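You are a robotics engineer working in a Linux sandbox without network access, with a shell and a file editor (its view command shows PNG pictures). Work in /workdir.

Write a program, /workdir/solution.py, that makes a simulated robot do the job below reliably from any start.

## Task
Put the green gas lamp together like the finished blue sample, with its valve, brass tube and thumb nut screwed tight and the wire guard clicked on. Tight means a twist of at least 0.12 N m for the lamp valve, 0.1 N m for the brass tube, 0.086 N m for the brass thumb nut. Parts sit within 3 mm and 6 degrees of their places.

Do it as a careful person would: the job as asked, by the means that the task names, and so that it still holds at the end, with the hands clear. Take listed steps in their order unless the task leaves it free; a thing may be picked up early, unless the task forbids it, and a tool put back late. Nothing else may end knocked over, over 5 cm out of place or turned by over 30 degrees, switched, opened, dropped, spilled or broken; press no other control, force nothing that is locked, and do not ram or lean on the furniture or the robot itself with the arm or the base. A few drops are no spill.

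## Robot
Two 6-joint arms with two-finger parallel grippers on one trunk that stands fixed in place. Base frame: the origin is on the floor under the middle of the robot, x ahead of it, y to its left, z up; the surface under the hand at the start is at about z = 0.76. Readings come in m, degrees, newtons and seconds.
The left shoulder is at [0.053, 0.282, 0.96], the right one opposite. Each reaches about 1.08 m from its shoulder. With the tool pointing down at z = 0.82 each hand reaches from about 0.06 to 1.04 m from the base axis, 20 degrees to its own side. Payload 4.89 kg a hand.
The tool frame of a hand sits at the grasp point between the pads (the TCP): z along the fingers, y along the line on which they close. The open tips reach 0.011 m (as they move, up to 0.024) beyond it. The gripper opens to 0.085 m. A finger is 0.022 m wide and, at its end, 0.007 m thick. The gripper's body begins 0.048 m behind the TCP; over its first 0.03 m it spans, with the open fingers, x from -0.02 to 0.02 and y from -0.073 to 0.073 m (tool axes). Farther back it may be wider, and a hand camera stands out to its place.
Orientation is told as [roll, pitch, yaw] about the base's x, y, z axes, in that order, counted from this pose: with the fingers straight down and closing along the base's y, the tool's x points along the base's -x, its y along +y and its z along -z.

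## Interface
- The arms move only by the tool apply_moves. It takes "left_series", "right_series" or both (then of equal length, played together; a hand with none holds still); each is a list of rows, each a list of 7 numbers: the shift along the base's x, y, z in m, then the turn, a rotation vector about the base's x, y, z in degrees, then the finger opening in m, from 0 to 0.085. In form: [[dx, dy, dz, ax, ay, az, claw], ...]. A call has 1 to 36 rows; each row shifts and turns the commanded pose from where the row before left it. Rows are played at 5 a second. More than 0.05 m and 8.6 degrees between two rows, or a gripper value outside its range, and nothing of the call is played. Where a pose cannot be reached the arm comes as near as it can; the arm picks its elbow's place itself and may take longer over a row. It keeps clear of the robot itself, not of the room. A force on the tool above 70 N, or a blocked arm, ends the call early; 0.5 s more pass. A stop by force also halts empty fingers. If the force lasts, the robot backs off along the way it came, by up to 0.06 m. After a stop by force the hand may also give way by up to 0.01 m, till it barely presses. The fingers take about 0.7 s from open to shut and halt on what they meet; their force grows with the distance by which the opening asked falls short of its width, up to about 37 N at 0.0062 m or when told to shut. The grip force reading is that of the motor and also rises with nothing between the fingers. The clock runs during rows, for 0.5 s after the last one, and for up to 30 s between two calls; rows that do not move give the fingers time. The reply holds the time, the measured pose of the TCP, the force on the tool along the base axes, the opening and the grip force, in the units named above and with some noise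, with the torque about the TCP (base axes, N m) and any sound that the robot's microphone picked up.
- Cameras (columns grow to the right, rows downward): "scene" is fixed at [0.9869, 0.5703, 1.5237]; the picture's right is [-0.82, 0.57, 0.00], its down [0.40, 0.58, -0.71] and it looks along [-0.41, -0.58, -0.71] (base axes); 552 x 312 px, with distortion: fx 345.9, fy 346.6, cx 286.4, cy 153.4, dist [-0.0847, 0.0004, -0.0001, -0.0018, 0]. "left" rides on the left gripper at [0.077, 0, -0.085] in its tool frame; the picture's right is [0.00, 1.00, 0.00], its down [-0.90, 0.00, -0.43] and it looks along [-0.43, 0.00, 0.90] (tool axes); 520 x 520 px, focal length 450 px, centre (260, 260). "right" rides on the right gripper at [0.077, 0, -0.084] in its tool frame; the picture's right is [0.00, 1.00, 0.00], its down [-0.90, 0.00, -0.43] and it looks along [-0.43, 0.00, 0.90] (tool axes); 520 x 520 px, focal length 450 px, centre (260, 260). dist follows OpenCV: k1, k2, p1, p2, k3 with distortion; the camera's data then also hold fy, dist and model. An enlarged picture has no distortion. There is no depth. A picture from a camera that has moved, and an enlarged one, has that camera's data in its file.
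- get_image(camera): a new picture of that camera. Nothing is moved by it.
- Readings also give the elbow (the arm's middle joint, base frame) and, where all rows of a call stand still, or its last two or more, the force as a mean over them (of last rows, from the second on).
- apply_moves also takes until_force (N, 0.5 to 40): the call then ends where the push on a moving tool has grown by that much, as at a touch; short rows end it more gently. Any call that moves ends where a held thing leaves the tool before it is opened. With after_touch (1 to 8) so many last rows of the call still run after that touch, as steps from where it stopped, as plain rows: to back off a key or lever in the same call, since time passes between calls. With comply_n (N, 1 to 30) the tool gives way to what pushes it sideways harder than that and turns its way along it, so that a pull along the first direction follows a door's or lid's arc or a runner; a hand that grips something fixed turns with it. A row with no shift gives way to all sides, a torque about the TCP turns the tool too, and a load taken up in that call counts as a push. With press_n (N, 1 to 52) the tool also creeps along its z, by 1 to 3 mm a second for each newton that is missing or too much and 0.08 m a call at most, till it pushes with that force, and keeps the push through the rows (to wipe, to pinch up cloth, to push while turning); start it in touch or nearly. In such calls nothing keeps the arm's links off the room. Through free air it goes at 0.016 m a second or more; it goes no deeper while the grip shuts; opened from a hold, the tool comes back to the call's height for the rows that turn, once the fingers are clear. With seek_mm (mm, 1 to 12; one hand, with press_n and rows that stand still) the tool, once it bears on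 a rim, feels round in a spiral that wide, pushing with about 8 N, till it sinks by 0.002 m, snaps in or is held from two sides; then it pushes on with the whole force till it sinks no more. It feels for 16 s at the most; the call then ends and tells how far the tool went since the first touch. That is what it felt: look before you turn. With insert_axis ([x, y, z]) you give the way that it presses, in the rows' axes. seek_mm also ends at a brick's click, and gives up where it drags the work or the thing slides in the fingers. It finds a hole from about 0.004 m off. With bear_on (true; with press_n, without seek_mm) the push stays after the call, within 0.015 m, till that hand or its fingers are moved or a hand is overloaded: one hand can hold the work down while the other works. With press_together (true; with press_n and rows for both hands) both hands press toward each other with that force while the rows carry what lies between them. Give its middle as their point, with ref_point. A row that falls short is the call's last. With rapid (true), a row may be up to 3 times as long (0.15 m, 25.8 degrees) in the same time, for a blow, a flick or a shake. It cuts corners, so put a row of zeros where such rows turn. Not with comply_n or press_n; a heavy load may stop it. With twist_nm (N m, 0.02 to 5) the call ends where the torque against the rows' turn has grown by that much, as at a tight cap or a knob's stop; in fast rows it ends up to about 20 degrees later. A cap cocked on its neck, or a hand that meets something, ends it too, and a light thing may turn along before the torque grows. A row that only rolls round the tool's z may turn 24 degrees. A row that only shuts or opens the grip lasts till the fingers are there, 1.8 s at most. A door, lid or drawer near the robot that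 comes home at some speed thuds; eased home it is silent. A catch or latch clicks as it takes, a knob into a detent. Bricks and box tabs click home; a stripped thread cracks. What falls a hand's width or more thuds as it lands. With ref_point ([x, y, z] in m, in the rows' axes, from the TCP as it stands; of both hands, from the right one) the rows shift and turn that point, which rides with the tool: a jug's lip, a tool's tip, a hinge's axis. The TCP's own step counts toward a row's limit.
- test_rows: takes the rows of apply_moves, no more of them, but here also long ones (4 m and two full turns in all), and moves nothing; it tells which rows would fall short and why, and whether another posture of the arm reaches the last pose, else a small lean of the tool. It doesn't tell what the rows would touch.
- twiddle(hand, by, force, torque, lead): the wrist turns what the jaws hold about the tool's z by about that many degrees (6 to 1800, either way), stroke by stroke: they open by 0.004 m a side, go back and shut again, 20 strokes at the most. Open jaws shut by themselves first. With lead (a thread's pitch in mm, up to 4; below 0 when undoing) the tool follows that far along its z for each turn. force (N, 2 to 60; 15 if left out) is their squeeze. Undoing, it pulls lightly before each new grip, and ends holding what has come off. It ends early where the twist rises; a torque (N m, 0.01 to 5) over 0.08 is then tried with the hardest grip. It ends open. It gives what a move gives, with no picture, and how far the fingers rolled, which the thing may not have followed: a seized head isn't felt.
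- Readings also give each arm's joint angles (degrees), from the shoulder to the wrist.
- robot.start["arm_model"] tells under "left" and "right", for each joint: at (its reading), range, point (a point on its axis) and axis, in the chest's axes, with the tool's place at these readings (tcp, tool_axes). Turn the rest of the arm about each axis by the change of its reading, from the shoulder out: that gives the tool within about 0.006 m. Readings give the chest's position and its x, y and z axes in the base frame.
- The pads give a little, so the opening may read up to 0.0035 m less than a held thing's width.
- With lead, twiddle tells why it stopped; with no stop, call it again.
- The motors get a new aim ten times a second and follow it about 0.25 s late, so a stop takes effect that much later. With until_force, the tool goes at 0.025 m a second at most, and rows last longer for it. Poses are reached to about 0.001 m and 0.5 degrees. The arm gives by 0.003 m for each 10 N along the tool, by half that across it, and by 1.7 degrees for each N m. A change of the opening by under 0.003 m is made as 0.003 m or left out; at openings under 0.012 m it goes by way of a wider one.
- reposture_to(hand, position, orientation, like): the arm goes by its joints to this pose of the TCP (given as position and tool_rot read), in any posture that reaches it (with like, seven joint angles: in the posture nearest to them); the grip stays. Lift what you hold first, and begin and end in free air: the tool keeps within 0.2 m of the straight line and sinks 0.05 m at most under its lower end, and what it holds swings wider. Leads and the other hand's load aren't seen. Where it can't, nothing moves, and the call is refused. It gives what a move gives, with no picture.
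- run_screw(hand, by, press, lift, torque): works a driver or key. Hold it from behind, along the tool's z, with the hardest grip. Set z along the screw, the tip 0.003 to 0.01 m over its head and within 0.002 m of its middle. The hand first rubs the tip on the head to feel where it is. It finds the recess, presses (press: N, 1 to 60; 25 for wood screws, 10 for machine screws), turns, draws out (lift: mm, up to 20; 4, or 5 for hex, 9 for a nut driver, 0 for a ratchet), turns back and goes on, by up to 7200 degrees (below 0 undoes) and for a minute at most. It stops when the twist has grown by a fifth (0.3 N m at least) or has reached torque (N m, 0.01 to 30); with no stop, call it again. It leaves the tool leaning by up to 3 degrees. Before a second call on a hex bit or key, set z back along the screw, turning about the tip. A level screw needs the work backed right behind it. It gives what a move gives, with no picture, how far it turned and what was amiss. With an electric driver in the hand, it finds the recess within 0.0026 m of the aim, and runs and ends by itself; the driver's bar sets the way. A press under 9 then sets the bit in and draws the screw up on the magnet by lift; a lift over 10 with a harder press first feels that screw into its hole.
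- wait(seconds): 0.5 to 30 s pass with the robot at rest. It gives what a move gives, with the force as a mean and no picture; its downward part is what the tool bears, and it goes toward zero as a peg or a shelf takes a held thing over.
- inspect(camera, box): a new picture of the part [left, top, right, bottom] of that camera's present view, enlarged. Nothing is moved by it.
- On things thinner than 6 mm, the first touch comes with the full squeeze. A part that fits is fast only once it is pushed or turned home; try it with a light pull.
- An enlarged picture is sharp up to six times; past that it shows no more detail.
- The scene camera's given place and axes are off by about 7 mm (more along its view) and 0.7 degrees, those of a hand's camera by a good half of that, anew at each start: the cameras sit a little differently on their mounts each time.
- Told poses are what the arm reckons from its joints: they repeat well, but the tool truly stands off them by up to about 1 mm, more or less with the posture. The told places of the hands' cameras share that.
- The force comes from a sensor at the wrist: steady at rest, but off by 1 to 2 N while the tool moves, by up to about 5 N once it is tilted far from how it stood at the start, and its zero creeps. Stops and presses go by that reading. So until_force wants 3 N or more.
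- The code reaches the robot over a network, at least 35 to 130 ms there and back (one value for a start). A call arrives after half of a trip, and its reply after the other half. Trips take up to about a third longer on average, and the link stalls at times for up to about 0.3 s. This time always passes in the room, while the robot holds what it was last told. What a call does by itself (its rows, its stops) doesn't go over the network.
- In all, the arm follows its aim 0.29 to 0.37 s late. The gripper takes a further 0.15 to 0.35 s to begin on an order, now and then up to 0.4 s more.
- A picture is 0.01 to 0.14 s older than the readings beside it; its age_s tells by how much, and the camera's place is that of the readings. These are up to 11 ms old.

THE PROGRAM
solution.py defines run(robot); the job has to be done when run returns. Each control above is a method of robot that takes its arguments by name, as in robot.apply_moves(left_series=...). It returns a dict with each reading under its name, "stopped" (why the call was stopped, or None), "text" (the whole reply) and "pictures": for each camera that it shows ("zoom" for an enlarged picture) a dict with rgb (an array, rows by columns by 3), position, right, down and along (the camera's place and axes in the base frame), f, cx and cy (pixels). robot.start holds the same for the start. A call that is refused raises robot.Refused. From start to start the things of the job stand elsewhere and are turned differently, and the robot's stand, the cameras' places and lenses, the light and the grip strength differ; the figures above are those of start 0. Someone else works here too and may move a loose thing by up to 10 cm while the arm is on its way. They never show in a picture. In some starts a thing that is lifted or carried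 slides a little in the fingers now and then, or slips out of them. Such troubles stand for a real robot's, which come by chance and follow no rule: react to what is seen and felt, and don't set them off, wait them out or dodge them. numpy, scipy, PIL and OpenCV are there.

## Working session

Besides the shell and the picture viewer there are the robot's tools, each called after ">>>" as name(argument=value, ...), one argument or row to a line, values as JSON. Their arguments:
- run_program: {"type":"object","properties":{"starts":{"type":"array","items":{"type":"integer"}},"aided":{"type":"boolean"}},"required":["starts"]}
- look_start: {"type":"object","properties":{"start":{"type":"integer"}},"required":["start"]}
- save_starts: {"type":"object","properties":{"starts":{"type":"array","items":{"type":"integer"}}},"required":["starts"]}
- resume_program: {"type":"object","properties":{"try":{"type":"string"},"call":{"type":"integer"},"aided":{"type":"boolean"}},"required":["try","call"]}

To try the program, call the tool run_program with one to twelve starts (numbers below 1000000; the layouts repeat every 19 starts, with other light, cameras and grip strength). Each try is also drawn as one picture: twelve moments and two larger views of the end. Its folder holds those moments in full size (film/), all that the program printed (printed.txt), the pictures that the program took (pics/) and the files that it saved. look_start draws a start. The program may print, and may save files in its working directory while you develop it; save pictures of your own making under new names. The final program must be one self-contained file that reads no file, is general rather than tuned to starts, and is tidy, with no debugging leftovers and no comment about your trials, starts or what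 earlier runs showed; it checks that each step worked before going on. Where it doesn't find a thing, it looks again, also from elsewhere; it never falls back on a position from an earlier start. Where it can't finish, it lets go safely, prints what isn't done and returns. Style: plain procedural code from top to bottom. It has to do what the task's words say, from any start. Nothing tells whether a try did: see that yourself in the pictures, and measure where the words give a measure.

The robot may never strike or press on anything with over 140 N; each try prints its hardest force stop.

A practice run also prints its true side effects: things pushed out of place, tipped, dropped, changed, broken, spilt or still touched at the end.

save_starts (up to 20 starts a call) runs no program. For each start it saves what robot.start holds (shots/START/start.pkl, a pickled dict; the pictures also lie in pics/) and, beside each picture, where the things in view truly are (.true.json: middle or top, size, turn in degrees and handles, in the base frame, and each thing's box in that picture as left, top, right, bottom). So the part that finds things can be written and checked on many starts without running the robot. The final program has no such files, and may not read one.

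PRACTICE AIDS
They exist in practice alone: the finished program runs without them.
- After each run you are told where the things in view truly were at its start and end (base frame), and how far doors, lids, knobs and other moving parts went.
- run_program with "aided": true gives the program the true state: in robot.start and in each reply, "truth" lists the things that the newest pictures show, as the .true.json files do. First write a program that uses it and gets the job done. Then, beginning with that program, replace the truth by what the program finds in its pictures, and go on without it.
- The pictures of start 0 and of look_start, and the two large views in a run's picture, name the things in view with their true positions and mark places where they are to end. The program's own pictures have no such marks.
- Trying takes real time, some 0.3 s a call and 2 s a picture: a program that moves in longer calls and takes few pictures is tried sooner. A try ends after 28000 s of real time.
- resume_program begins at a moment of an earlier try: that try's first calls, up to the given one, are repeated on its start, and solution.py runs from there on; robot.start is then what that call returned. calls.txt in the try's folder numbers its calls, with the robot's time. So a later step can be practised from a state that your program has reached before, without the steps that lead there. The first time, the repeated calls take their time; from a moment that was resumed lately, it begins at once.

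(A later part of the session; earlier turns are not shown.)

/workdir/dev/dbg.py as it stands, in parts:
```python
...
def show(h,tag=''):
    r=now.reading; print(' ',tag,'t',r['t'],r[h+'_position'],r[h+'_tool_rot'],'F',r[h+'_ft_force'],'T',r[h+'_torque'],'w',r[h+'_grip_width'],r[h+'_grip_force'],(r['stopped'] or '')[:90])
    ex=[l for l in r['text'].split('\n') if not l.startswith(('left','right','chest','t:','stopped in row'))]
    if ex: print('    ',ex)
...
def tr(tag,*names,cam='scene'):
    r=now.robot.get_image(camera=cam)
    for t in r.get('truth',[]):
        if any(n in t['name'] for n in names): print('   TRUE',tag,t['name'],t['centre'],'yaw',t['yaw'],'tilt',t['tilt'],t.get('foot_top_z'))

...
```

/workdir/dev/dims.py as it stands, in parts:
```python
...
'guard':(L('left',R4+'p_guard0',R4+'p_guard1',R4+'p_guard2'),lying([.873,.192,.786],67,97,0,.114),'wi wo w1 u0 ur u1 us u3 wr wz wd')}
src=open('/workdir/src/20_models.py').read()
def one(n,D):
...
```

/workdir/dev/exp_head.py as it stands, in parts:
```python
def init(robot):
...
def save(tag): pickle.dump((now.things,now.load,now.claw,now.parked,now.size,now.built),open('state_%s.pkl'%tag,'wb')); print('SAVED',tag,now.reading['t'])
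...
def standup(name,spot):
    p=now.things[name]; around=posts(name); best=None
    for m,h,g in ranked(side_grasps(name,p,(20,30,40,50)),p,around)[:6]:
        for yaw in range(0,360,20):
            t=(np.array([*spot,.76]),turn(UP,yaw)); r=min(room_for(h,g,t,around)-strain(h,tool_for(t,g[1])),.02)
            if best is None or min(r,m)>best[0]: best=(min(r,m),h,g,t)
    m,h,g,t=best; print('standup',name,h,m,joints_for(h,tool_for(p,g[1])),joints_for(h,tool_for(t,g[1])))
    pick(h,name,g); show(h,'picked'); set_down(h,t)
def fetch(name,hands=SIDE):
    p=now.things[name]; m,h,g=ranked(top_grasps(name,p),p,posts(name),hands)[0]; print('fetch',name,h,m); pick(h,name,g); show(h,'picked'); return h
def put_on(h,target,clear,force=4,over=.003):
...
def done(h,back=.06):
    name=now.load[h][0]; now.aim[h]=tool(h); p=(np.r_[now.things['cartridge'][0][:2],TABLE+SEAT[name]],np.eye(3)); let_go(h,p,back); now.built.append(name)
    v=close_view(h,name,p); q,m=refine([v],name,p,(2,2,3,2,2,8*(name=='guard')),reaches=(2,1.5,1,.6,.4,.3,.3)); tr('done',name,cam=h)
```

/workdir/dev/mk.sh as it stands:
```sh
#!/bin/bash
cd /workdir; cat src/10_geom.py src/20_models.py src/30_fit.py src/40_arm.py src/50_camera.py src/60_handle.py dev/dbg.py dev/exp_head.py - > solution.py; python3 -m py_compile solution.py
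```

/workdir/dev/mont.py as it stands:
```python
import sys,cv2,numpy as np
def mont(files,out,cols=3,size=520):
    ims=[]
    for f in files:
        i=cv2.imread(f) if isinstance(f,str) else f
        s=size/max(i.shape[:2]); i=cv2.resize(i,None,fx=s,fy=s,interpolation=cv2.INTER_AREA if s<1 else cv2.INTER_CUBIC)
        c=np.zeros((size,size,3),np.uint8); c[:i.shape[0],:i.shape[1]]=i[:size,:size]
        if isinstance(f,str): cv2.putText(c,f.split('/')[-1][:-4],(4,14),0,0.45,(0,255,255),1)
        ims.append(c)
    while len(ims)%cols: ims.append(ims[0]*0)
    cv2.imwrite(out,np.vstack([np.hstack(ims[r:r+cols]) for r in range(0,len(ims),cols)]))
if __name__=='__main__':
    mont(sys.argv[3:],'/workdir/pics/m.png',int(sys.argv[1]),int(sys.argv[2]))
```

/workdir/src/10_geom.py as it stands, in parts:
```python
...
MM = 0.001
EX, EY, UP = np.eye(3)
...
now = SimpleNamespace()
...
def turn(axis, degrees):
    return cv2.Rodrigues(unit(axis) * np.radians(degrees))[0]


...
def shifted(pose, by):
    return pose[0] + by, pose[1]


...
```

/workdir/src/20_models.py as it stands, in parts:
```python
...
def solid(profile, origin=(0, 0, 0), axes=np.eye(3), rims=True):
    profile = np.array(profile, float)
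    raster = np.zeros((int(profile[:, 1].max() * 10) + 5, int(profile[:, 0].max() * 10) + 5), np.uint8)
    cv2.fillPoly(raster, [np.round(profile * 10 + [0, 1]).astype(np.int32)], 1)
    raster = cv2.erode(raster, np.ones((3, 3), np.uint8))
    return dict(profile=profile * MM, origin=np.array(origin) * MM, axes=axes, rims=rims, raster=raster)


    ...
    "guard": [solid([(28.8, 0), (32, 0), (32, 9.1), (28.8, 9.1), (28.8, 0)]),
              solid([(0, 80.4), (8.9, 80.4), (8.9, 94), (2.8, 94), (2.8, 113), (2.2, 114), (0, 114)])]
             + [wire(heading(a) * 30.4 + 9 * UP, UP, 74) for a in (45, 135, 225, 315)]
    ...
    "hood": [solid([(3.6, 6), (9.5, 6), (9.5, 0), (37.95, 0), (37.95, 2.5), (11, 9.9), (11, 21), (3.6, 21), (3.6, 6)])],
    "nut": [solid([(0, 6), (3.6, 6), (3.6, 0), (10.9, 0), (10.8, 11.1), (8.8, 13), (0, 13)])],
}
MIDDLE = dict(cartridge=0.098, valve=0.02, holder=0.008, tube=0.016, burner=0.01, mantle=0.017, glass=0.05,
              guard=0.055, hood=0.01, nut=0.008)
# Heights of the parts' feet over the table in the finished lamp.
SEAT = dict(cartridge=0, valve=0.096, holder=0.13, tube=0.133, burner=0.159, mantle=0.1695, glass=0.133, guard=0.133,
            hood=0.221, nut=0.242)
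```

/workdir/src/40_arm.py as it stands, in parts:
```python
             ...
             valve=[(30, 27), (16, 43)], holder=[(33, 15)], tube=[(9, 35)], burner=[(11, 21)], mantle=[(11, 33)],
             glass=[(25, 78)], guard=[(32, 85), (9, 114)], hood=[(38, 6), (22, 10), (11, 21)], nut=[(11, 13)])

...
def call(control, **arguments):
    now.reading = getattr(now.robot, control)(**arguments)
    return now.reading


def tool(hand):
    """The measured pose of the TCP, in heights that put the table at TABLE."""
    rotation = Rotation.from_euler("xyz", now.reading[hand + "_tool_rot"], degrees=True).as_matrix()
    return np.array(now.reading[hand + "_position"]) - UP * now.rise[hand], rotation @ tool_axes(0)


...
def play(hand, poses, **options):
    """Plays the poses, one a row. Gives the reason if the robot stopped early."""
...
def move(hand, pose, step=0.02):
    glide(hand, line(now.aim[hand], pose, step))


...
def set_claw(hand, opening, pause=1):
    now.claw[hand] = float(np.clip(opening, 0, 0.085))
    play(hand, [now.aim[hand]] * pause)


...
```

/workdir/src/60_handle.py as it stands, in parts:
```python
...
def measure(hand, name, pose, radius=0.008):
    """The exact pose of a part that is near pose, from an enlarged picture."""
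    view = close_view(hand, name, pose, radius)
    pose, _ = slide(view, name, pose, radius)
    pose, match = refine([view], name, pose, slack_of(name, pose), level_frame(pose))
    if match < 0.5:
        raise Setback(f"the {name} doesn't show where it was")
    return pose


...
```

```bash
cd /workdir; tail -2 runs/016_start5/calls.txt; bash dev/mk.sh <<E
import base64
def run(robot):
    init(robot); now.things,now.load,now.claw,now.parked,now.size,now.built=pickle.loads(base64.b64decode('$(base64 -w0 runs/016_start5/state_c.pkl)'))
    h=fetch('burner',['right']); put_on(h,'tube',.009); done(h)
    h=fetch('mantle',['right']); put_on(h,'burner',.0105); done(h); save('d')
    standup('guard',(.64,.13)); save('e')
    h=fetch('glass'); put_on(h,'holder',.07); done(h,.06); save('f')
E
```

```text
119 385.1 s inspect
120 385.2 s get_image
```

>>> resume_program(
  try="016_start5",
  call=120,
  aided=true,
)

```text
start 5: the program ran to its end; ended at 519 s after 63 calls; force stops 0; side effects: none; picture: runs/017_start5/film.png
truly, at the start (base frame, m): green gas cartridge middle [0.755, -0.02, 0.811], turned -90.0 degrees; glass holder middle [0.647, 0.115, 0.767], turned -92.0 degrees; clay burner middle [0.628, -0.325, 0.77], turned 167.0 degrees; gas mantle middle [0.627, -0.092, 0.776], turned 33.0 degrees; lamp glass middle [0.719, 0.254, 0.799], turned 81.0 degrees; green lamp hood middle [0.75, 0.149, 0.771], turned 1.0 degrees; lamp valve middle [0.631, 0.023, 0.774], turned 64.0 degrees; brass tube middle [0.757, -0.164, 0.768], turned 51.0 degrees; wire guard middle [0.873, 0.192, 0.786], turned 67.0 degrees; brass thumb nut middle [0.718, -0.24, 0.766], turned -71.0 degrees; finished blue gas lamp middle [0.86, -0.29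, 0.887], turned -90.0 degrees
truly, at the end (base frame, m): green gas cartridge middle [0.753, -0.002, 0.811], turned -51.0 degrees; glass holder middle [0.742, -0.012, 0.898], turned -126.0 degrees; clay burner middle [0.741, -0.012, 0.93], turned -179.0 degrees; gas mantle middle [0.741, -0.012, 0.946], turned 33.0 degrees; lamp glass middle [0.742, -0.012, 0.932], turned 112.0 degrees; green lamp hood middle [0.75, 0.149, 0.771], turned 1.0 degrees; lamp valve middle [0.739, -0.018, 0.878], turned -17.0 degrees; brass tube middle [0.741, -0.011, 0.911], turned -139.0 degrees; wire guard middle [0.641, 0.13, 0.817], turned -180.0 degrees; brass thumb nut middle [0.718, -0.24, 0.766], turned -71.0 degrees; marmalade jar middle [1.03, -0.05, 0.822], turned -90.0 degrees; finished blue gas lamp middle [0.86, -0.29, 0.887], turned -90.0 degrees; salt shaker middle [1.04, -0.17, 0.804], turned 90.0 degrees; pepper mill middle [1.02, -0.25, 0.85], turned 90.0 degrees; butter dish lid middle [1.06, 0.17, 0.804], turned 100.0 degrees; dial middle [0.92, 0.32, 0.808], turned to 0.0 degrees (shut 0.0, open 355.0)
truly, parts that move: dial turns from 0 (shut) to 355 (open) degrees: 0 at the start, 0 to 0 on the way, 0 at the end
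0.04] [ 0.1 -0.1 -0. ] m 0.86
   TRUE done clay burner [0.741, -0.011, 0.93] yaw -179.0 tilt 0 [0.919, 0.94]
fetch mantle right 0.019422779207287185
  o005 fit mantle at [ 0.6273 -0.0923  0.7599] d [-0.28 -0.12 -0.07] [ 0. -0.  0.] m 0.65
  picked t 429.1 [0.6272, -0.0922, 0.8191] [0.0, 0.0, 15.2] F [-0.2, -0.3, -0.2] T [0.05, -0.02, 0.0] w 0.0205 20.9 
  o006 fit burner at [ 0.7415 -0.0117  0.9188] d [ 0.1  -0.07 -0.18] [ 0. -0.  0.] m 0.94
  o007 fit mantle HELD at [0.796  0.0021 0.952 ] d [ 0.3   0.14 -0.37] [ 0.3 -0.7 -0. ] m 0.61
hover [ 0.0764 -0.2797 14.5674]
touch True [-0.0236 -0.2797 -0.3326]
  touch t 441.0 [0.7411, -0.0121, 0.9584] [0.0, 0.0, 15.2] F [0.2, -1.1, 1.5] T [0.16, 0.03, 0.01] w 0.0205 20.7 stopped in row 12 (right hand): the force on the tool changed by as much as was asked; the
  o008 fit mantle at [ 0.7404 -0.0124  0.9313] d [-1.59 -0.57  1.78] [ 0.1 -0.4  0. ] m 0.59
   TRUE done gas mantle [0.741, -0.012, 0.946] yaw 33.0 tilt 0 [0.93, 0.963]
SAVED d 444.5
standup guard left 0.01650621608487218 [-0.6076 65.2723 42.6944 91.2946 56.1556 61.7319] [ 21.7529  54.677  118.3966 231.2052 108.7331  11.2911]
  o009 fit guard at [0.851  0.1401 0.7937] d [0.13 0.23 0.5 ] [-0.2  0.1  0.1] m 0.88
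  picked t 465.5 [0.8598, 0.1591, 0.8259] [-0.1, 37.6, 67.6] F [-0.6, -1.1, 0.1] T [0.12, -0.06, -0.01] w 0.0642 42.2 
  o010 fit guard HELD at [0.6401 0.1303 0.7903] d [-0.13 -0.02  0.07] [-0.6  0.1 -0. ] m 0.91
  o011 fit guard at [0.6406 0.1305 0.7601] d [0.67 0.12 0.07] [-0.   0.   0.2] m 0.93
SAVED e 480.0
fetch glass left 0.019509397775689396
  o012 fit glass at [0.7184 0.2537 0.7605] d [0.01 0.14 0.47] [-0.  0. -0.] m 0.81
  picked t 494.8 [0.718, 0.2538, 0.8591] [-0.1, 0.1, -0.1] F [0.3, 0.0, -1.5] T [-0.01, 0.03, -0.02] w 0.049 16.6 
  o013 fit holder at [ 0.7419 -0.0115  0.8901] d [0.06 0.01 0.1 ] [-0. -0. -0.] m 0.86
  o014 fit glass HELD at [0.7894 0.0164 0.9747] d [ 0.09  0.14 -0.  ] [-0.1  0.   0. ] m 0.87
hover [ 0.0792 -0.0739 73.8677]
touch True [ 0.1792 -0.0739  0.6677]
  touch t 515.5 [0.7416, -0.0119, 0.9618] [-0.1, 0.0, 30.3] F [-0.1, 0.3, 1.1] T [-0.02, -0.01, 0.01] w 0.049 16.3 stopped in row 16 (left hand): the force on the tool changed by as much as was asked; the 
  o015 fit glass at [ 0.7415 -0.012   0.8939] d [-0.48 -0.24  0.86] [-0.3  0.2  0. ] m 0.77
   TRUE done glass holder [0.742, -0.012, 0.898] yaw -126.0 tilt 0 [0.89, 0.905]
   TRUE done lamp glass [0.742, -0.012, 0.932] yaw 112.0 tilt 0 [0.893, 0.971]
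SAVED f 519.2
```

```bash
cd /workdir; tail -2 runs/017_start5/calls.txt; head -9 runs/017_start5/printed.txt; python3 dev/mont.py 5 390 runs/017_start5/o*.jpg; bash dev/mk.sh <<E
import base64
def run(robot):
    init(robot); now.things,now.load,now.claw,now.parked,now.size,now.built=pickle.loads(base64.b64decode('$(base64 -w0 runs/017_start5/state_f.pkl)'))
    h=fetch('guard'); seat=put_on(h,'holder',.078,5); save('g')
    a=now.aim[h]=tool(h)
    for k in range(1,22):
        play(h,[shifted(a,-UP*k*MM)]*2); r=now.reading; print(k,((tool(h)[0]-seat[0])*1000).round(1),r[h+'_ft_force'],[l for l in r['text'].split('\n') if not l.startswith(('left','right','chest','t:'))])
        if r[h+'_ft_force'][2]>48: break
    move(h,shifted(seat,UP*.0005),.003); show(h,'eased')
    done(h); save('h')
E
```

```text
182 519.3 s inspect
183 519.4 s get_image
fetch burner right 0.019239178057608483
  o001 fit burner at [ 0.628  -0.3249  0.7599] d [-0.16 -0.03 -0.07] [-0. -0. -0.] m 0.94
  picked t 399.5 [0.628, -0.3244, 0.8167] [0.2, 0.0, 0.2] F [0.0, -1.1, 0.6] T [0.15, 0.02, -0.01] w 0.0213 42.4 
  o002 fit tube at [ 0.7415 -0.0119  0.893 ] d [ 0.04  0.06 -0.02] [ 0. -0. -0.] m 0.79
  o003 fit burner HELD at [0.7946 0.0025 0.939 ] d [ 0.4   0.11 -0.22] [ 0.  -0.1  0. ] m 0.92
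hover [-0.2906  0.2711 13.6115]
touch True [0.2094 0.2711 0.0115]
  touch t 412.3 [0.7414, -0.0117, 0.9456] [0.0, 0.0, 15.2] F [0.1, -0.6, 1.1] T [0.08, 0.02, 0.0] w 0.0213 42.7 stopped in row 11 (right hand): the force on the tool changed by as much as was asked; the
  o004 fit burner at [ 0.7413 -0.0117  0.919 ] d [-0.74  0.13  0.04] [ 0.1 -0.1 -0. ] m 0.86
```

View /workdir/pics/m.png

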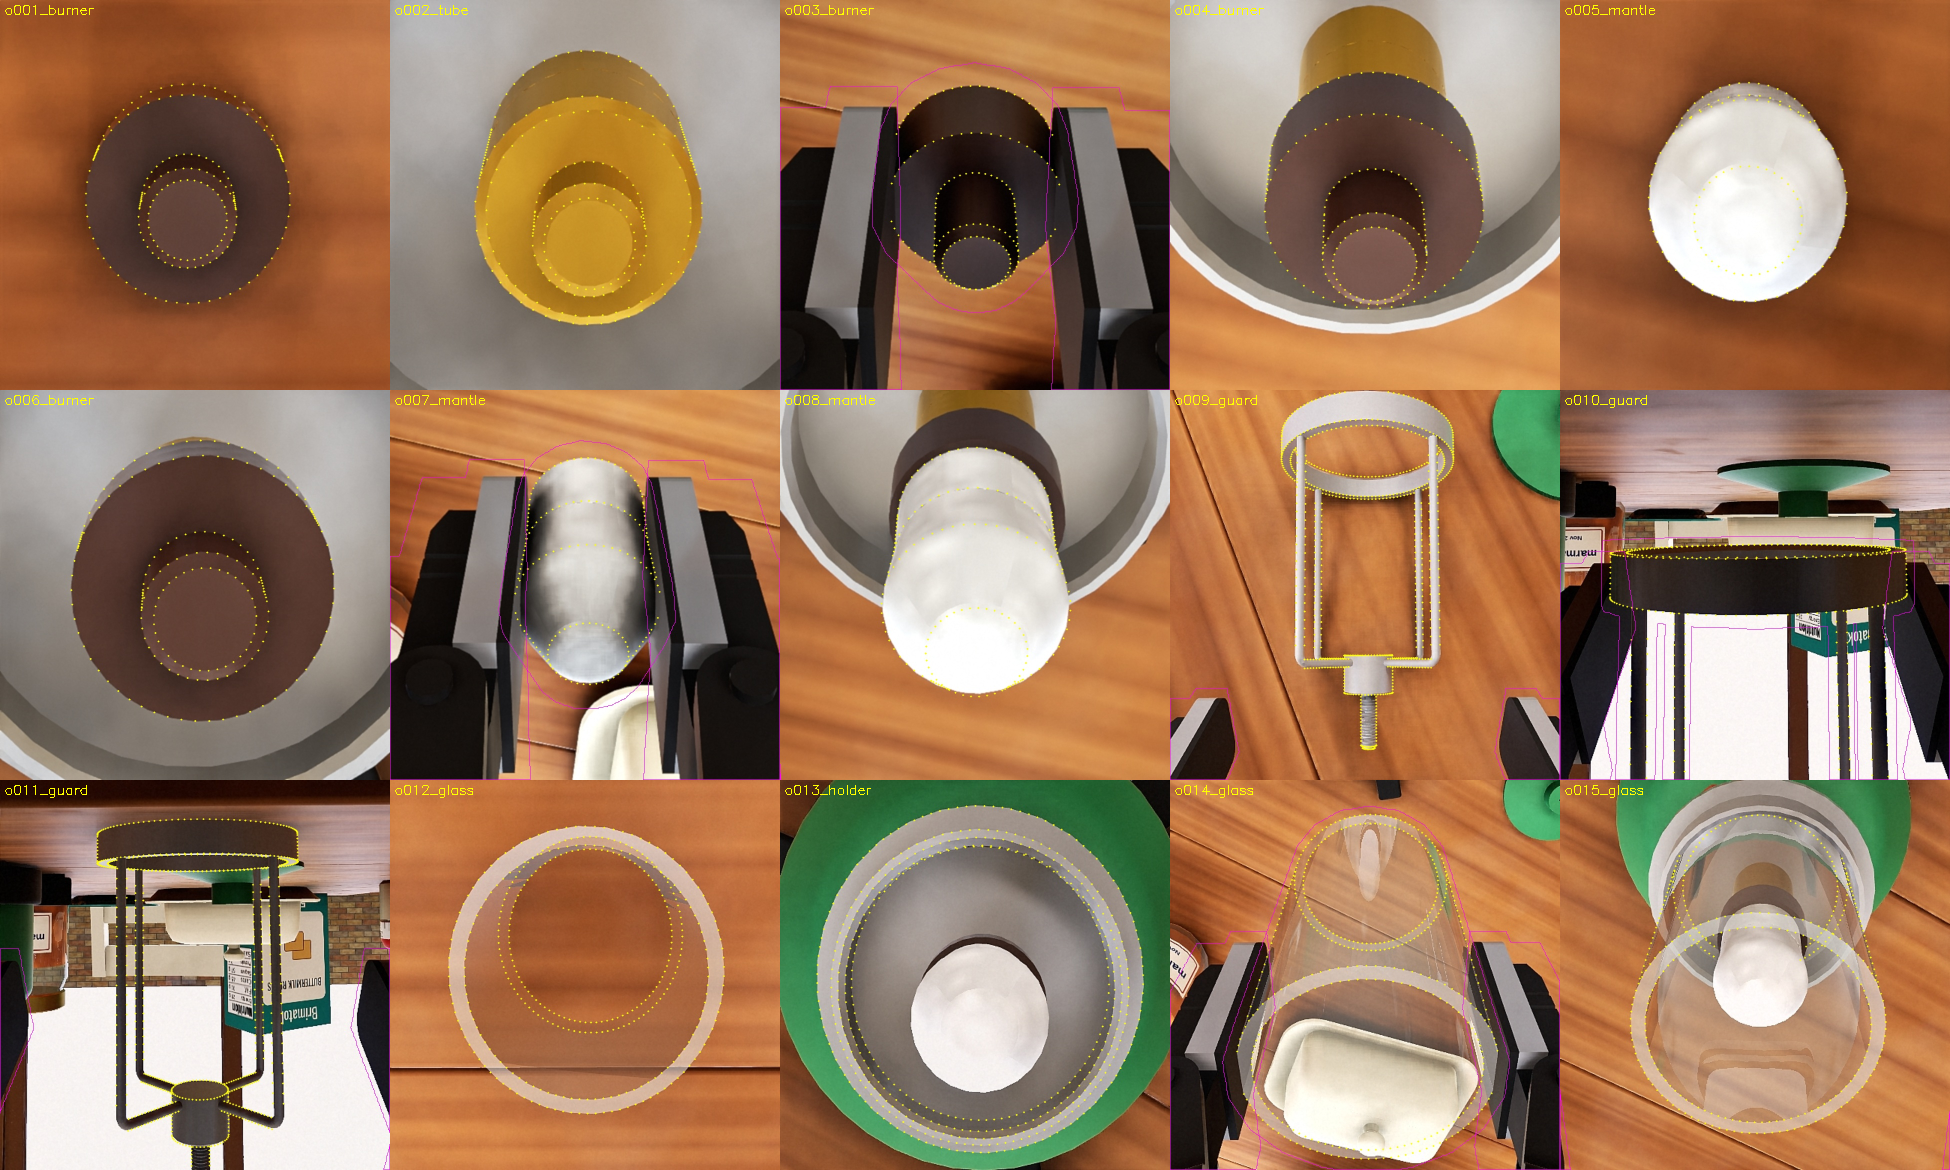

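>>> resume_program(
  try="017_start5",
  call=183,
  aided=true,
)

```text
start 5: the program crashed; ended at 539 s after 8 calls; force stops 0; side effects: wj guard is still touched; picture: runs/018_start5/film.png
truly, at the start (base frame, m): green gas cartridge middle [0.755, -0.02, 0.811], turned -90.0 degrees; glass holder middle [0.647, 0.115, 0.767], turned -92.0 degrees; clay burner middle [0.628, -0.325, 0.77], turned 167.0 degrees; gas mantle middle [0.627, -0.092, 0.776], turned 33.0 degrees; lamp glass middle [0.719, 0.254, 0.799], turned 81.0 degrees; green lamp hood middle [0.75, 0.149, 0.771], turned 1.0 degrees; lamp valve middle [0.631, 0.023, 0.774], turned 64.0 degrees; brass tube middle [0.757, -0.164, 0.768], turned 51.0 degrees; wire guard middle [0.873, 0.192, 0.786], turned 67.0 degrees; brass thumb nut middle [0.718, -0.24, 0.766], turned -71.0 degrees; finished blue gas lamp middle [0.86, -0.29, 0.887], turned -90.0 degrees
truly, at the end (base frame, m): green gas cartridge middle [0.753, -0.002, 0.811], turned -51.0 degrees; glass holder middle [0.742, -0.012, 0.898], turned -126.0 degrees; clay burner middle [0.741, -0.012, 0.93], turned -179.0 degrees; gas mantle middle [0.741, -0.012, 0.946], turned 33.0 degrees; lamp glass middle [0.742, -0.012, 0.932], turned 112.0 degrees; green lamp hood middle [0.75, 0.149, 0.771], turned 1.0 degrees; brass tube middle [0.741, -0.011, 0.911], turned -139.0 degrees; wire guard middle [0.769, 0.037, 1.039], turned -105.0 degrees; brass thumb nut middle [0.718, -0.24, 0.766], turned -71.0 degrees; marmalade jar middle [1.03, -0.05, 0.822], turned -90.0 degrees; dial middle [0.92, 0.32, 0.808], turned to 0.0 degrees (shut 0.0, open 355.0); butter dish lid middle [1.06, 0.17, 0.804], turned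 100.0 degrees; finished blue gas lamp middle [0.86, -0.29, 0.887], turned -90.0 degrees
truly, parts that move: dial turns from 0 (shut) to 355 (open) degrees: 0 at the start, 0 to 0 on the way, 0 at the end
fetch guard left 0.019548419900676992
  o001 fit guard at [0.6408 0.1304 0.7608] d [-0.16 -0.07  0.76] [-0.   0.  -0.1] m 0.83
  picked t 533.0 [0.6407, 0.1306, 0.9011] [-0.1, 0.0, -15.1] F [-0.2, 0.2, -1.4] T [-0.03, -0.05, -0.01] w 0.0175 42.7 
  o002 fit holder at [ 0.7419 -0.0114  0.8901] d [-0.03 -0.06  0.05] [-0.  0.  0.] m 0.47
Traceback (most recent call last):
  File "solution.py", line 817, in run
    h=fetch('guard'); seat=put_on(h,'holder',.078,5); save('g')
                           ~~~~~~^^^^^^^^^^^^^^^^^^^
  File "solution.py", line 807, in put_on
    now.things[target]=measure(h,target,c,.004); check_hold(h)
                       ~~~~~~~^^^^^^^^^^^^^^^^^
  File "solution.py", line 678, in measure
    raise Setback(f"the {name} doesn't show where it was")
<run_path>.Setback: the holder doesn't show where it was
```

```bash
cd /workdir; sed -i 's/    if match < 0.5:\n        raise/XX/; s/if match < 0.5:$/if match < (0.35 if name in now.built else 0.5):/' src/60_handle.py; grep -n "match <" src/60_handle.py;  bash dev/mk.sh <<E
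import base64
def run(robot):
    init(robot); now.things,now.load,now.claw,now.parked,now.size,now.built=pickle.loads(base64.b64decode('$(base64 -w0 runs/017_start5/state_f.pkl)'))
    h=fetch('guard'); seat=put_on(h,'holder',.078,5); save('g')
    a=now.aim[h]=tool(h)
    for k in range(1,22):
        play(h,[shifted(a,-UP*k*MM)]*2); r=now.reading; print(k,((tool(h)[0]-seat[0])*1000).round(1),r[h+'_ft_force'],[l for l in r['text'].split('\n') if not l.startswith(('left','right','chest','t:'))])
        if r[h+'_ft_force'][2]>48: break
    move(h,shifted(seat,UP*.0005),.003); show(h,'eased')
    done(h); save('h')
E
```

```text
105:    if match < (0.35 if name in now.built else 0.5):
131:    if np.linalg.norm(middle_of(name, pose) - middle_of(name, expected)) > 1.8 * MM or match < 0.5:
```

>>> resume_program(
  try="017_start5",
  call=183,
  aided=true,
)

```text
start 5: the program ran to its end; ended at 586 s after 39 calls; force stops 0; side effects: none; picture: runs/019_start5/film.png
truly, at the start (base frame, m): green gas cartridge middle [0.755, -0.02, 0.811], turned -90.0 degrees; glass holder middle [0.647, 0.115, 0.767], turned -92.0 degrees; clay burner middle [0.628, -0.325, 0.77], turned 167.0 degrees; gas mantle middle [0.627, -0.092, 0.776], turned 33.0 degrees; lamp glass middle [0.719, 0.254, 0.799], turned 81.0 degrees; green lamp hood middle [0.75, 0.149, 0.771], turned 1.0 degrees; lamp valve middle [0.631, 0.023, 0.774], turned 64.0 degrees; brass tube middle [0.757, -0.164, 0.768], turned 51.0 degrees; wire guard middle [0.873, 0.192, 0.786], turned 67.0 degrees; brass thumb nut middle [0.718, -0.24, 0.766], turned -71.0 degrees; finished blue gas lamp middle [0.86, -0.29, 0.887], turned -90.0 degrees
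truly, at the end (base frame, m): green gas cartridge middle [0.753, -0.002, 0.811], turned -51.0 degrees; glass holder middle [0.742, -0.012, 0.898], turned -127.0 degrees; clay burner middle [0.741, -0.011, 0.93], turned -179.0 degrees; gas mantle middle [0.741, -0.012, 0.946], turned 33.0 degrees; lamp glass middle [0.743, -0.012, 0.932], turned 111.0 degrees; green lamp hood middle [0.75, 0.149, 0.771], turned 1.0 degrees; lamp valve middle [0.739, -0.018, 0.878], turned -17.0 degrees; brass tube middle [0.741, -0.011, 0.911], turned -139.0 degrees; wire guard middle [0.742, -0.012, 0.95], turned -105.0 degrees; brass thumb nut middle [0.718, -0.24, 0.766], turned -71.0 degrees; marmalade jar middle [1.03, -0.05, 0.822], turned -90.0 degrees; finished blue gas lamp middle [0.86, -0.29, 0.887], turned -90.0 degrees; salt shaker middle [1.04, -0.17, 0.804], turned 90.0 degrees; pepper mill middle [1.02, -0.25, 0.85], turned 90.0 degrees; butter dish lid middle [1.06, 0.17, 0.804], turned 100.0 degrees
truly, parts that move: dial turns from 0 (shut) to 355 (open) degrees: 0 at the start, 0 to 0 on the way, 0 at the end
fetch guard left 0.019548419900676992
  o001 fit guard at [0.6411 0.1302 0.7607] d [-0.09 -0.15  0.58] [-0. -0. -0.] m 0.85
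  picked t 533.2 [0.6408, 0.1303, 0.9006] [-0.1, 0.0, -15.0] F [-0.2, 0.1, -1.2] T [0.0, -0.03, 0.0] w 0.0175 42.9 
  o002 fit holder at [ 0.7422 -0.0118  0.8902] d [ 0.02 -0.09  0.1 ] [-0.  0. -0.] m 0.44
  o003 fit guard HELD at [0.7685 0.036  0.9829] d [-0.44 -0.25  0.14] [0.2 0.  0.1] m 0.84
hover [ 0.1677  0.1889 82.0894]
touch True [-0.2323  0.1889  2.5894]
  touch t 554.9 [0.7426, -0.011, 1.0055] [-0.2, 0.0, 60.3] F [-0.6, 0.3, 0.7] T [-0.04, -0.04, 0.02] w 0.0175 42.6 stopped in row 19 (left hand): the force on the tool changed by as much as was asked; the 
SAVED g 554.9
1 [-0.3  0.3  2.5] [-0.5, 0.0, 2.7] []
2 [-0.4  0.3  2.5] [-0.5, 0.1, 4.7] []
3 [-0.4  0.3  2.5] [-0.5, 0.1, 6.5] []
4 [-0.5  0.3  2.4] [-0.5, 0.3, 8.5] []
5 [-0.3  0.2  2.4] [-1.3, 0.3, 10.2] []
6 [-0.4  0.2  2.4] [-0.9, 0.4, 12.2] []
7 [-0.5  0.2  2.3] [-0.8, 0.3, 14.0] []
8 [-0.1  0.1  2.3] [-2.3, 0.6, 15.2] []
9 [-0.4  0.1  2.3] [-1.6, 0.7, 17.3] []
10 [-0.4  0.1  2.3] [-1.7, 0.5, 17.6] []
11 [-0.5  0.1  2.2] [-1.5, 0.5, 19.3] []
12 [-0.4 -0.   1.1] [-3.7, 1.7, 19.3] ['heard: snap']
13 [-0.4 -0.   1. ] [-4.6, 1.6, 20.9] []
14 [-0.4 -0.   1. ] [-4.7, 1.6, 24.4] []
15 [-0.4 -0.   1. ] [-4.6, 1.9, 24.5] []
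16 [-0.4 -0.   1. ] [-5.2, 1.9, 26.2] []
17 [-0.4 -0.   1. ] [-5.3, 2.2, 27.9] []
18 [-0.4 -0.   1. ] [-5.9, 2.1, 29.8] []
19 [-0.4 -0.   1. ] [-6.2, 2.5, 31.4] []
20 [-0.4 -0.   1. ] [-6.4, 2.7, 33.1] []
21 [-0.3  0.1 -0.6] [-6.1, 2.9, 32.7] []
  eased t 581.3 [0.7428, -0.0113, 1.0024] [-0.1, -0.3, 60.0] F [-1.1, 0.4, -2.2] T [-0.09, -0.05, 0.03] w 0.0175 42.9 
  o004 fit guard at [ 0.7419 -0.0117  0.8944] d [-0.11  0.12  1.43] [ 0.2 -0.1 -0.1] m 0.59
   TRUE done wire guard [0.742, -0.012, 0.95] yaw -105.0 tilt 0 [0.893, 1.007]
SAVED h 585.1
```

```bash
cd /workdir
tail -1 runs/019_start5/calls.txt; bash dev/mk.sh <<E
import base64
def run(robot):
    init(robot); now.things,now.load,now.claw,now.parked,now.size,now.built=pickle.loads(base64.b64decode('$(base64 -w0 runs/019_start5/state_h.pkl)'))
    now.things['guard']=(now.things['guard'][0],turn(UP,-105))
    h=fetch('hood'); put_on(h,'guard',.026); done(h); save('i')
    h=fetch('nut'); seat=put_on(h,'guard',.006); save('j')
    for k in range(3):
        call('twiddle',hand=h,by=1440,force=15,torque=.11,lead=1.0); show(h,'tw'); print((tool(h)[0]-seat[0])*1000); tr(k,'nut','hood','guard')
        if now.reading['stopped']: break
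    save('k')
    a=now.aim[h]=tool(h); set_claw(h,0); call('wait',seconds=1); show(h,'shut')
    for k in range(1,7):
        play(h,[(a[0],turn(UP,-2*k)@a[1])]*3); call('wait',seconds=.5); r=now.reading; print(k,r[h+'_tool_rot'],r[h+'_torque'],r[h+'_ft_force'],[l for l in r['text'].split('\n') if 'heard' in l])
    tr(k,'nut','hood','guard','cartridge')
    done(h)
E
```

```text
222 585.5 s get_image
```

>>> resume_program(
  try="019_start5",
  call=222,
  aided=true,
)

```text
start 5: the program crashed; ended at 642 s after 25 calls; force stops 0; side effects: wj lamp nut is still touched; picture: runs/020_start5/film.png
truly, at the start (base frame, m): green gas cartridge middle [0.755, -0.02, 0.811], turned -90.0 degrees; glass holder middle [0.647, 0.115, 0.767], turned -92.0 degrees; clay burner middle [0.628, -0.325, 0.77], turned 167.0 degrees; gas mantle middle [0.627, -0.092, 0.776], turned 33.0 degrees; lamp glass middle [0.719, 0.254, 0.799], turned 81.0 degrees; green lamp hood middle [0.75, 0.149, 0.771], turned 1.0 degrees; lamp valve middle [0.631, 0.023, 0.774], turned 64.0 degrees; brass tube middle [0.757, -0.164, 0.768], turned 51.0 degrees; wire guard middle [0.873, 0.192, 0.786], turned 67.0 degrees; brass thumb nut middle [0.718, -0.24, 0.766], turned -71.0 degrees; finished blue gas lamp middle [0.86, -0.29, 0.887], turned -90.0 degrees
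truly, at the end (base frame, m): green gas cartridge middle [0.753, -0.002, 0.811], turned -51.0 degrees; glass holder middle [0.742, -0.012, 0.898], turned -127.0 degrees; clay burner middle [0.741, -0.011, 0.93], turned -179.0 degrees; lamp glass middle [0.743, -0.012, 0.932], turned 111.0 degrees; green lamp hood middle [0.743, -0.012, 0.991], turned 68.0 degrees; brass tube middle [0.741, -0.011, 0.911], turned -139.0 degrees; wire guard middle [0.742, -0.012, 0.95], turned -105.0 degrees; brass thumb nut middle [0.795, -0.027, 1.027], turned -87.0 degrees; marmalade jar middle [1.03, -0.05, 0.822], turned -90.0 degrees; finished blue gas lamp middle [0.86, -0.29, 0.887], turned -90.0 degrees; salt shaker middle [1.04, -0.17, 0.804], turned 90.0 degrees; pepper mill middle [1.02, -0.25, 0.85], turned 90.0 degrees; butter dish lid middle [1.06, 0.17, 0.804], turned 100.0 degrees; butter dish middle [1.06, 0.17, 0.768], turned 100.0 degrees; dial middle [0.92, 0.32, 0.808], turned to 0.0 degrees (shut 0.0, open 355.0)
truly, parts that move: dial turns from 0 (shut) to 355 (open) degrees: 0 at the start, 0 to 0 on the way, 0 at the end
fetch hood left 0.019395331481309373
  o001 fit hood at [0.7496 0.1487 0.7604] d [-0.14  0.13  0.38] [ 0.  0. -0.] m 0.93
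  picked t 599.9 [0.7497, 0.1487, 0.8259] [0.1, 0.1, -15.1] F [-0.3, 0.3, -1.1] T [-0.06, -0.06, -0.02] w 0.0205 43.4 
  o002 fit guard at [ 0.7421 -0.0119  0.8938] d [-0.05  0.05  0.78] [ 0.  -0.  -0.2] m 0.70
  o003 fit hood HELD at [0.7804 0.027  1.0197] d [0.22 0.3  0.17] [ 0.2 -0.  -0. ] m 0.95
hover [ 0.1301 -0.4466 29.9525]
touch True [ 0.6301 -0.4466 -0.3475]
  touch t 614.6 [0.7428, -0.0123, 1.016] [0.1, -0.1, 44.9] F [-0.3, 0.5, 0.6] T [-0.06, -0.06, 0.0] w 0.0205 43.0 stopped in row 22 (left hand): the force on the tool changed by as much as was asked; the 
  o004 fit hood at [ 0.7426 -0.0125  0.9808] d [ 0.59 -0.71 -0.17] [-0.1  0.  -0. ] m 0.91
   TRUE done green lamp hood [0.743, -0.012, 0.991] yaw 68.0 tilt 0 [0.98, 1.001]
SAVED i 618.3
fetch nut right 0.01944786795653276
  o005 fit nut at [ 0.7178 -0.2404  0.7602] d [-0.05 -0.07  0.18] [-0.  0. -0.] m 0.83
  picked t 636.2 [0.7173, -0.2402, 0.8168] [0.0, 0.0, 0.1] F [-0.3, -0.7, 0.0] T [0.11, -0.03, -0.02] w 0.0217 42.5 
  o006 fit guard at [ 0.7428 -0.0118  0.8938] d [-0.35  0.03  0.01] [ 0.  0. -0.] m 0.34
Traceback (most recent call last):
  File "solution.py", line 819, in run
    h=fetch('nut'); seat=put_on(h,'guard',.006); save('j')
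                         ~~~~~~^^^^^^^^^^^^^^^^
  File "solution.py", line 807, in put_on
    now.things[target]=measure(h,target,c,.004); check_hold(h)
                       ~~~~~~~^^^^^^^^^^^^^^^^^
  File "solution.py", line 678, in measure
    raise Setback(f"the {name} doesn't show where it was")
<run_path>.Setback: the guard doesn't show where it was
```

```bash
cd /workdir; python3 dev/mont.py 3 620 runs/020_start5/o00[2-6]*.jpg runs/019_start5/o002*.jpg; tail -3 runs/020_start5/calls.txt
```

```text
245 636.2 s apply_moves
246 642.2 s apply_moves
247 642.2 s inspect
```

View /workdir/pics/m.png

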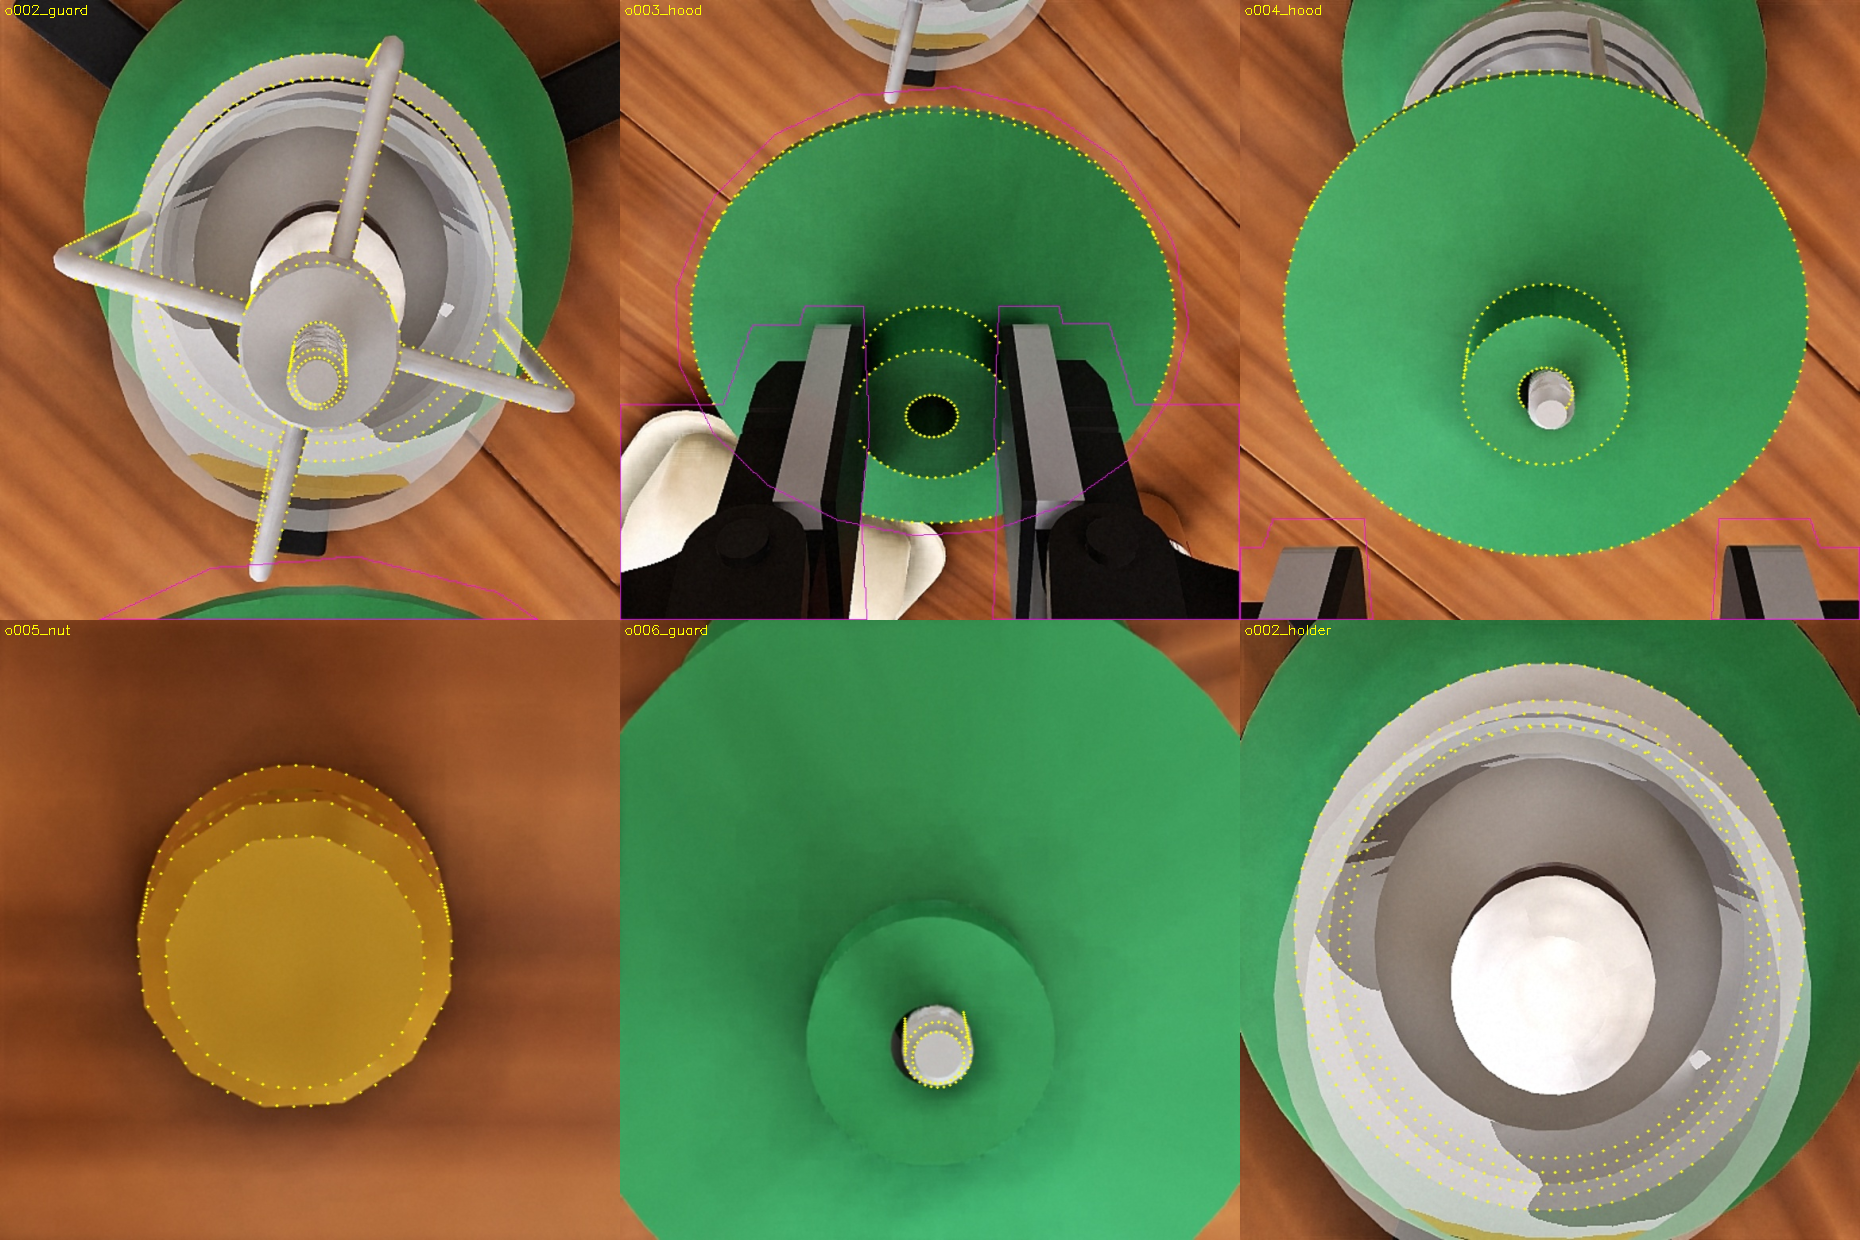

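```bash
cd /workdir; python3 - <<'E'
s=open('/workdir/src/20_models.py').read()
s=s.replace('''    "nut": [solid''','''    "stud": [solid([(2.95, 0), (2.95, 4), (0, 4)])],
    "nut": [solid''').replace("hood=0.01, nut=0.008)","hood=0.01, stud=0.004, nut=0.008)").replace("hood=0.221, nut=0.242)","hood=0.221, stud=0.242, nut=0.242)")
s=s.replace("(2.8, 94), (2.8, 113), (2.2, 114)","(2.9, 94), (2.9, 113), (2.2, 114)")
open('/workdir/src/20_models.py','w').write(s)
s=open('/workdir/src/40_arm.py').read()
s=s.replace("nut=[(11, 13)])","nut=[(11, 13)], stud=[(3, 5)])")
open('/workdir/src/40_arm.py','w').write(s)
E
grep -n "s apply\|inspect\|get_im" runs/020_start5/calls.txt | tail -14; bash dev/mk.sh <<E
import base64
def run(robot):
    init(robot); now.things,now.load,now.claw,now.parked,now.size,now.built=pickle.loads(base64.b64decode('$(base64 -w0 runs/020_start5/state_i.pkl)'))
    now.things['stud']=shifted(now.things['guard'],UP*.109)
    h=fetch('nut'); seat=put_on(h,'stud',.006); save('j')
    for k in range(3):
        call('twiddle',hand=h,by=1440,force=15,torque=.11,lead=1.0); show(h,'tw'); print((tool(h)[0]-seat[0])*1000); tr(k,'nut','hood','guard')
        if now.reading['stopped']: break
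    save('k')
    a=now.aim[h]=tool(h); set_claw(h,0); call('wait',seconds=1); show(h,'shut')
    for k in range(1,7):
        play(h,[(a[0],turn(UP,-2*k)@a[1])]*3); call('wait',seconds=.5); r=now.reading; print(k,r[h+'_tool_rot'],r[h+'_torque'],r[h+'_ft_force'],[l for l in r['text'].split('\n') if 'heard' in l])
    tr(k,'nut','hood','guard','cartridge')
    done(h)
E
```

```text
234:234 614.6 s apply_moves
235:235 616.0 s apply_moves
236:236 618.3 s apply_moves
237:237 618.4 s inspect
238:238 618.6 s get_image
239:239 623.4 s apply_moves
240:240 627.5 s apply_moves
241:241 627.6 s inspect
242:242 629.6 s apply_moves
243:243 632.4 s apply_moves
244:244 633.9 s apply_moves
245:245 636.2 s apply_moves
246:246 642.2 s apply_moves
247:247 642.2 s inspect
```

>>> resume_program(
  try="020_start5",
  call=238,
  aided=true,
)

```text
start 5: the program ran to its end; ended at 820 s after 38 calls; force stops 0; side effects: none; picture: runs/021_start5/film.png
truly, at the start (base frame, m): green gas cartridge middle [0.755, -0.02, 0.811], turned -90.0 degrees; glass holder middle [0.647, 0.115, 0.767], turned -92.0 degrees; clay burner middle [0.628, -0.325, 0.77], turned 167.0 degrees; gas mantle middle [0.627, -0.092, 0.776], turned 33.0 degrees; lamp glass middle [0.719, 0.254, 0.799], turned 81.0 degrees; green lamp hood middle [0.75, 0.149, 0.771], turned 1.0 degrees; lamp valve middle [0.631, 0.023, 0.774], turned 64.0 degrees; brass tube middle [0.757, -0.164, 0.768], turned 51.0 degrees; wire guard middle [0.873, 0.192, 0.786], turned 67.0 degrees; brass thumb nut middle [0.718, -0.24, 0.766], turned -71.0 degrees; finished blue gas lamp middle [0.86, -0.29, 0.887], turned -90.0 degrees
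truly, at the end (base frame, m): green gas cartridge middle [0.753, -0.002, 0.811], turned -51.0 degrees; glass holder middle [0.742, -0.012, 0.898], turned -143.0 degrees; clay burner middle [0.741, -0.012, 0.93], turned 174.0 degrees; lamp glass middle [0.742, -0.013, 0.932], turned 95.0 degrees; green lamp hood middle [0.742, -0.013, 0.991], turned 52.0 degrees; brass tube middle [0.741, -0.012, 0.911], turned -147.0 degrees; wire guard middle [0.742, -0.012, 0.95], turned -121.0 degrees; brass thumb nut middle [0.742, -0.012, 1.008], turned 120.0 degrees; marmalade jar middle [1.03, -0.05, 0.822], turned -90.0 degrees; finished blue gas lamp middle [0.86, -0.29, 0.887], turned -90.0 degrees; pepper mill middle [1.02, -0.25, 0.85], turned 90.0 degrees; salt shaker middle [1.04, -0.17, 0.804], turned 90.0 degrees
truly, parts that move: dial turns from 0 (shut) to 355 (open) degrees: 0 at the start, 0 to 0 on the way, 0 at the end
1.1] T [0.14, -0.01, 0.01] w 0.0217 42.6 stopped in row 5 (right hand): the force on the tool changed by as much as was asked; the 
SAVED j 647.5
  tw t 713.4 [0.7417, -0.0119, 1.0312] [0.0, 0.0, -124.7] F [-0.4, -0.2, 0.7] T [0.04, -0.05, 0.0] w 0.0323 0.1 
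     ['fingers rolled: 1010.0', 'strokes: 7']
[-0.5302 -0.0181  1.7982]
   TRUE 0 green lamp hood [0.742, -0.012, 0.991] yaw 66.0 tilt 0 [0.98, 1.001]
   TRUE 0 wire guard [0.742, -0.012, 0.95] yaw -108.0 tilt 0 [0.893, 1.007]
   TRUE 0 brass thumb nut [0.742, -0.012, 1.01] yaw -16.0 tilt 0 [1.004, 1.017]
  tw t 777.8 [0.7419, -0.0123, 1.029] [-0.3, 0.0, -134.6] F [-0.6, -0.6, 0.4] T [0.1, -0.06, 0.0] w 0.0323 0.0 
     ['fingers rolled: 910.0', 'strokes: 6']
[-0.3302 -0.4181 -0.4018]
   TRUE 1 green lamp hood [0.742, -0.013, 0.991] yaw 63.0 tilt 0 [0.98, 1.001]
   TRUE 1 wire guard [0.742, -0.012, 0.95] yaw -110.0 tilt 0 [0.893, 1.007]
   TRUE 1 brass thumb nut [0.742, -0.012, 1.008] yaw 154.0 tilt 0 [1.001, 1.014]
  tw t 799.1 [0.7418, -0.0124, 1.029] [-0.3, 0.0, 22.6] F [-0.3, -0.6, 0.6] T [0.09, -0.04, 0.0] w 0.0323 0.1 the twist at the wrist rose to the torque asked for
     ['fingers rolled: 18.0', 'strokes: 2', 'stopped: the twist at the wrist rose to the torque asked for']
[-0.4302 -0.5181 -0.4018]
   TRUE 2 green lamp hood [0.742, -0.013, 0.991] yaw 61.0 tilt 0 [0.98, 1.001]
   TRUE 2 wire guard [0.742, -0.012, 0.95] yaw -113.0 tilt 0 [0.893, 1.007]
   TRUE 2 brass thumb nut [0.742, -0.012, 1.008] yaw 131.0 tilt 0 [1.001, 1.014]
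SAVED k 799.1
  shut t 802.2 [0.7418, -0.0124, 1.0291] [-0.3, 0.0, 22.6] F [0.1, -0.6, 0.6] T [0.09, 0.02, 0.0] w 0.0217 43.0 
1 [-0.3, 0.0, 20.7] [0.09, -0.01, 0.07] [-0.2, -0.6, 0.3] []
2 [-0.3, 0.0, 18.8] [0.12, 0.09, 0.1] [0.5, -0.8, 0.5] []
3 [-0.3, 0.0, 16.9] [0.12, -0.06, 0.11] [-0.5, -0.8, 1.0] []
4 [-0.3, 0.0, 14.9] [0.18, -0.04, 0.12] [-0.4, -1.1, 0.9] []
5 [-0.3, 0.0, 13.1] [0.1, -0.09, 0.12] [-0.7, -0.6, 0.6] []
6 [-0.3, 0.0, 11.1] [0.04, -0.06, 0.13] [-0.5, -0.2, 0.1] []
   TRUE 6 green gas cartridge [0.753, -0.002, 0.811] yaw -51.0 tilt 0 [0.76, 0.863]
   TRUE 6 green lamp hood [0.742, -0.013, 0.991] yaw 52.0 tilt 0 [0.98, 1.001]
   TRUE 6 wire guard [0.742, -0.012, 0.95] yaw -122.0 tilt 0 [0.893, 1.007]
   TRUE 6 brass thumb nut [0.742, -0.012, 1.008] yaw 120.0 tilt 0 [1.001, 1.014]
  o004 fit nut at [ 0.7417 -0.0125  1.0021] d [-0.33 -0.69  0.1 ] [-0.2  0.6  0. ] m 0.92
   TRUE done brass thumb nut [0.742, -0.012, 1.008] yaw 120.0 tilt 0 [1.001, 1.014]
```

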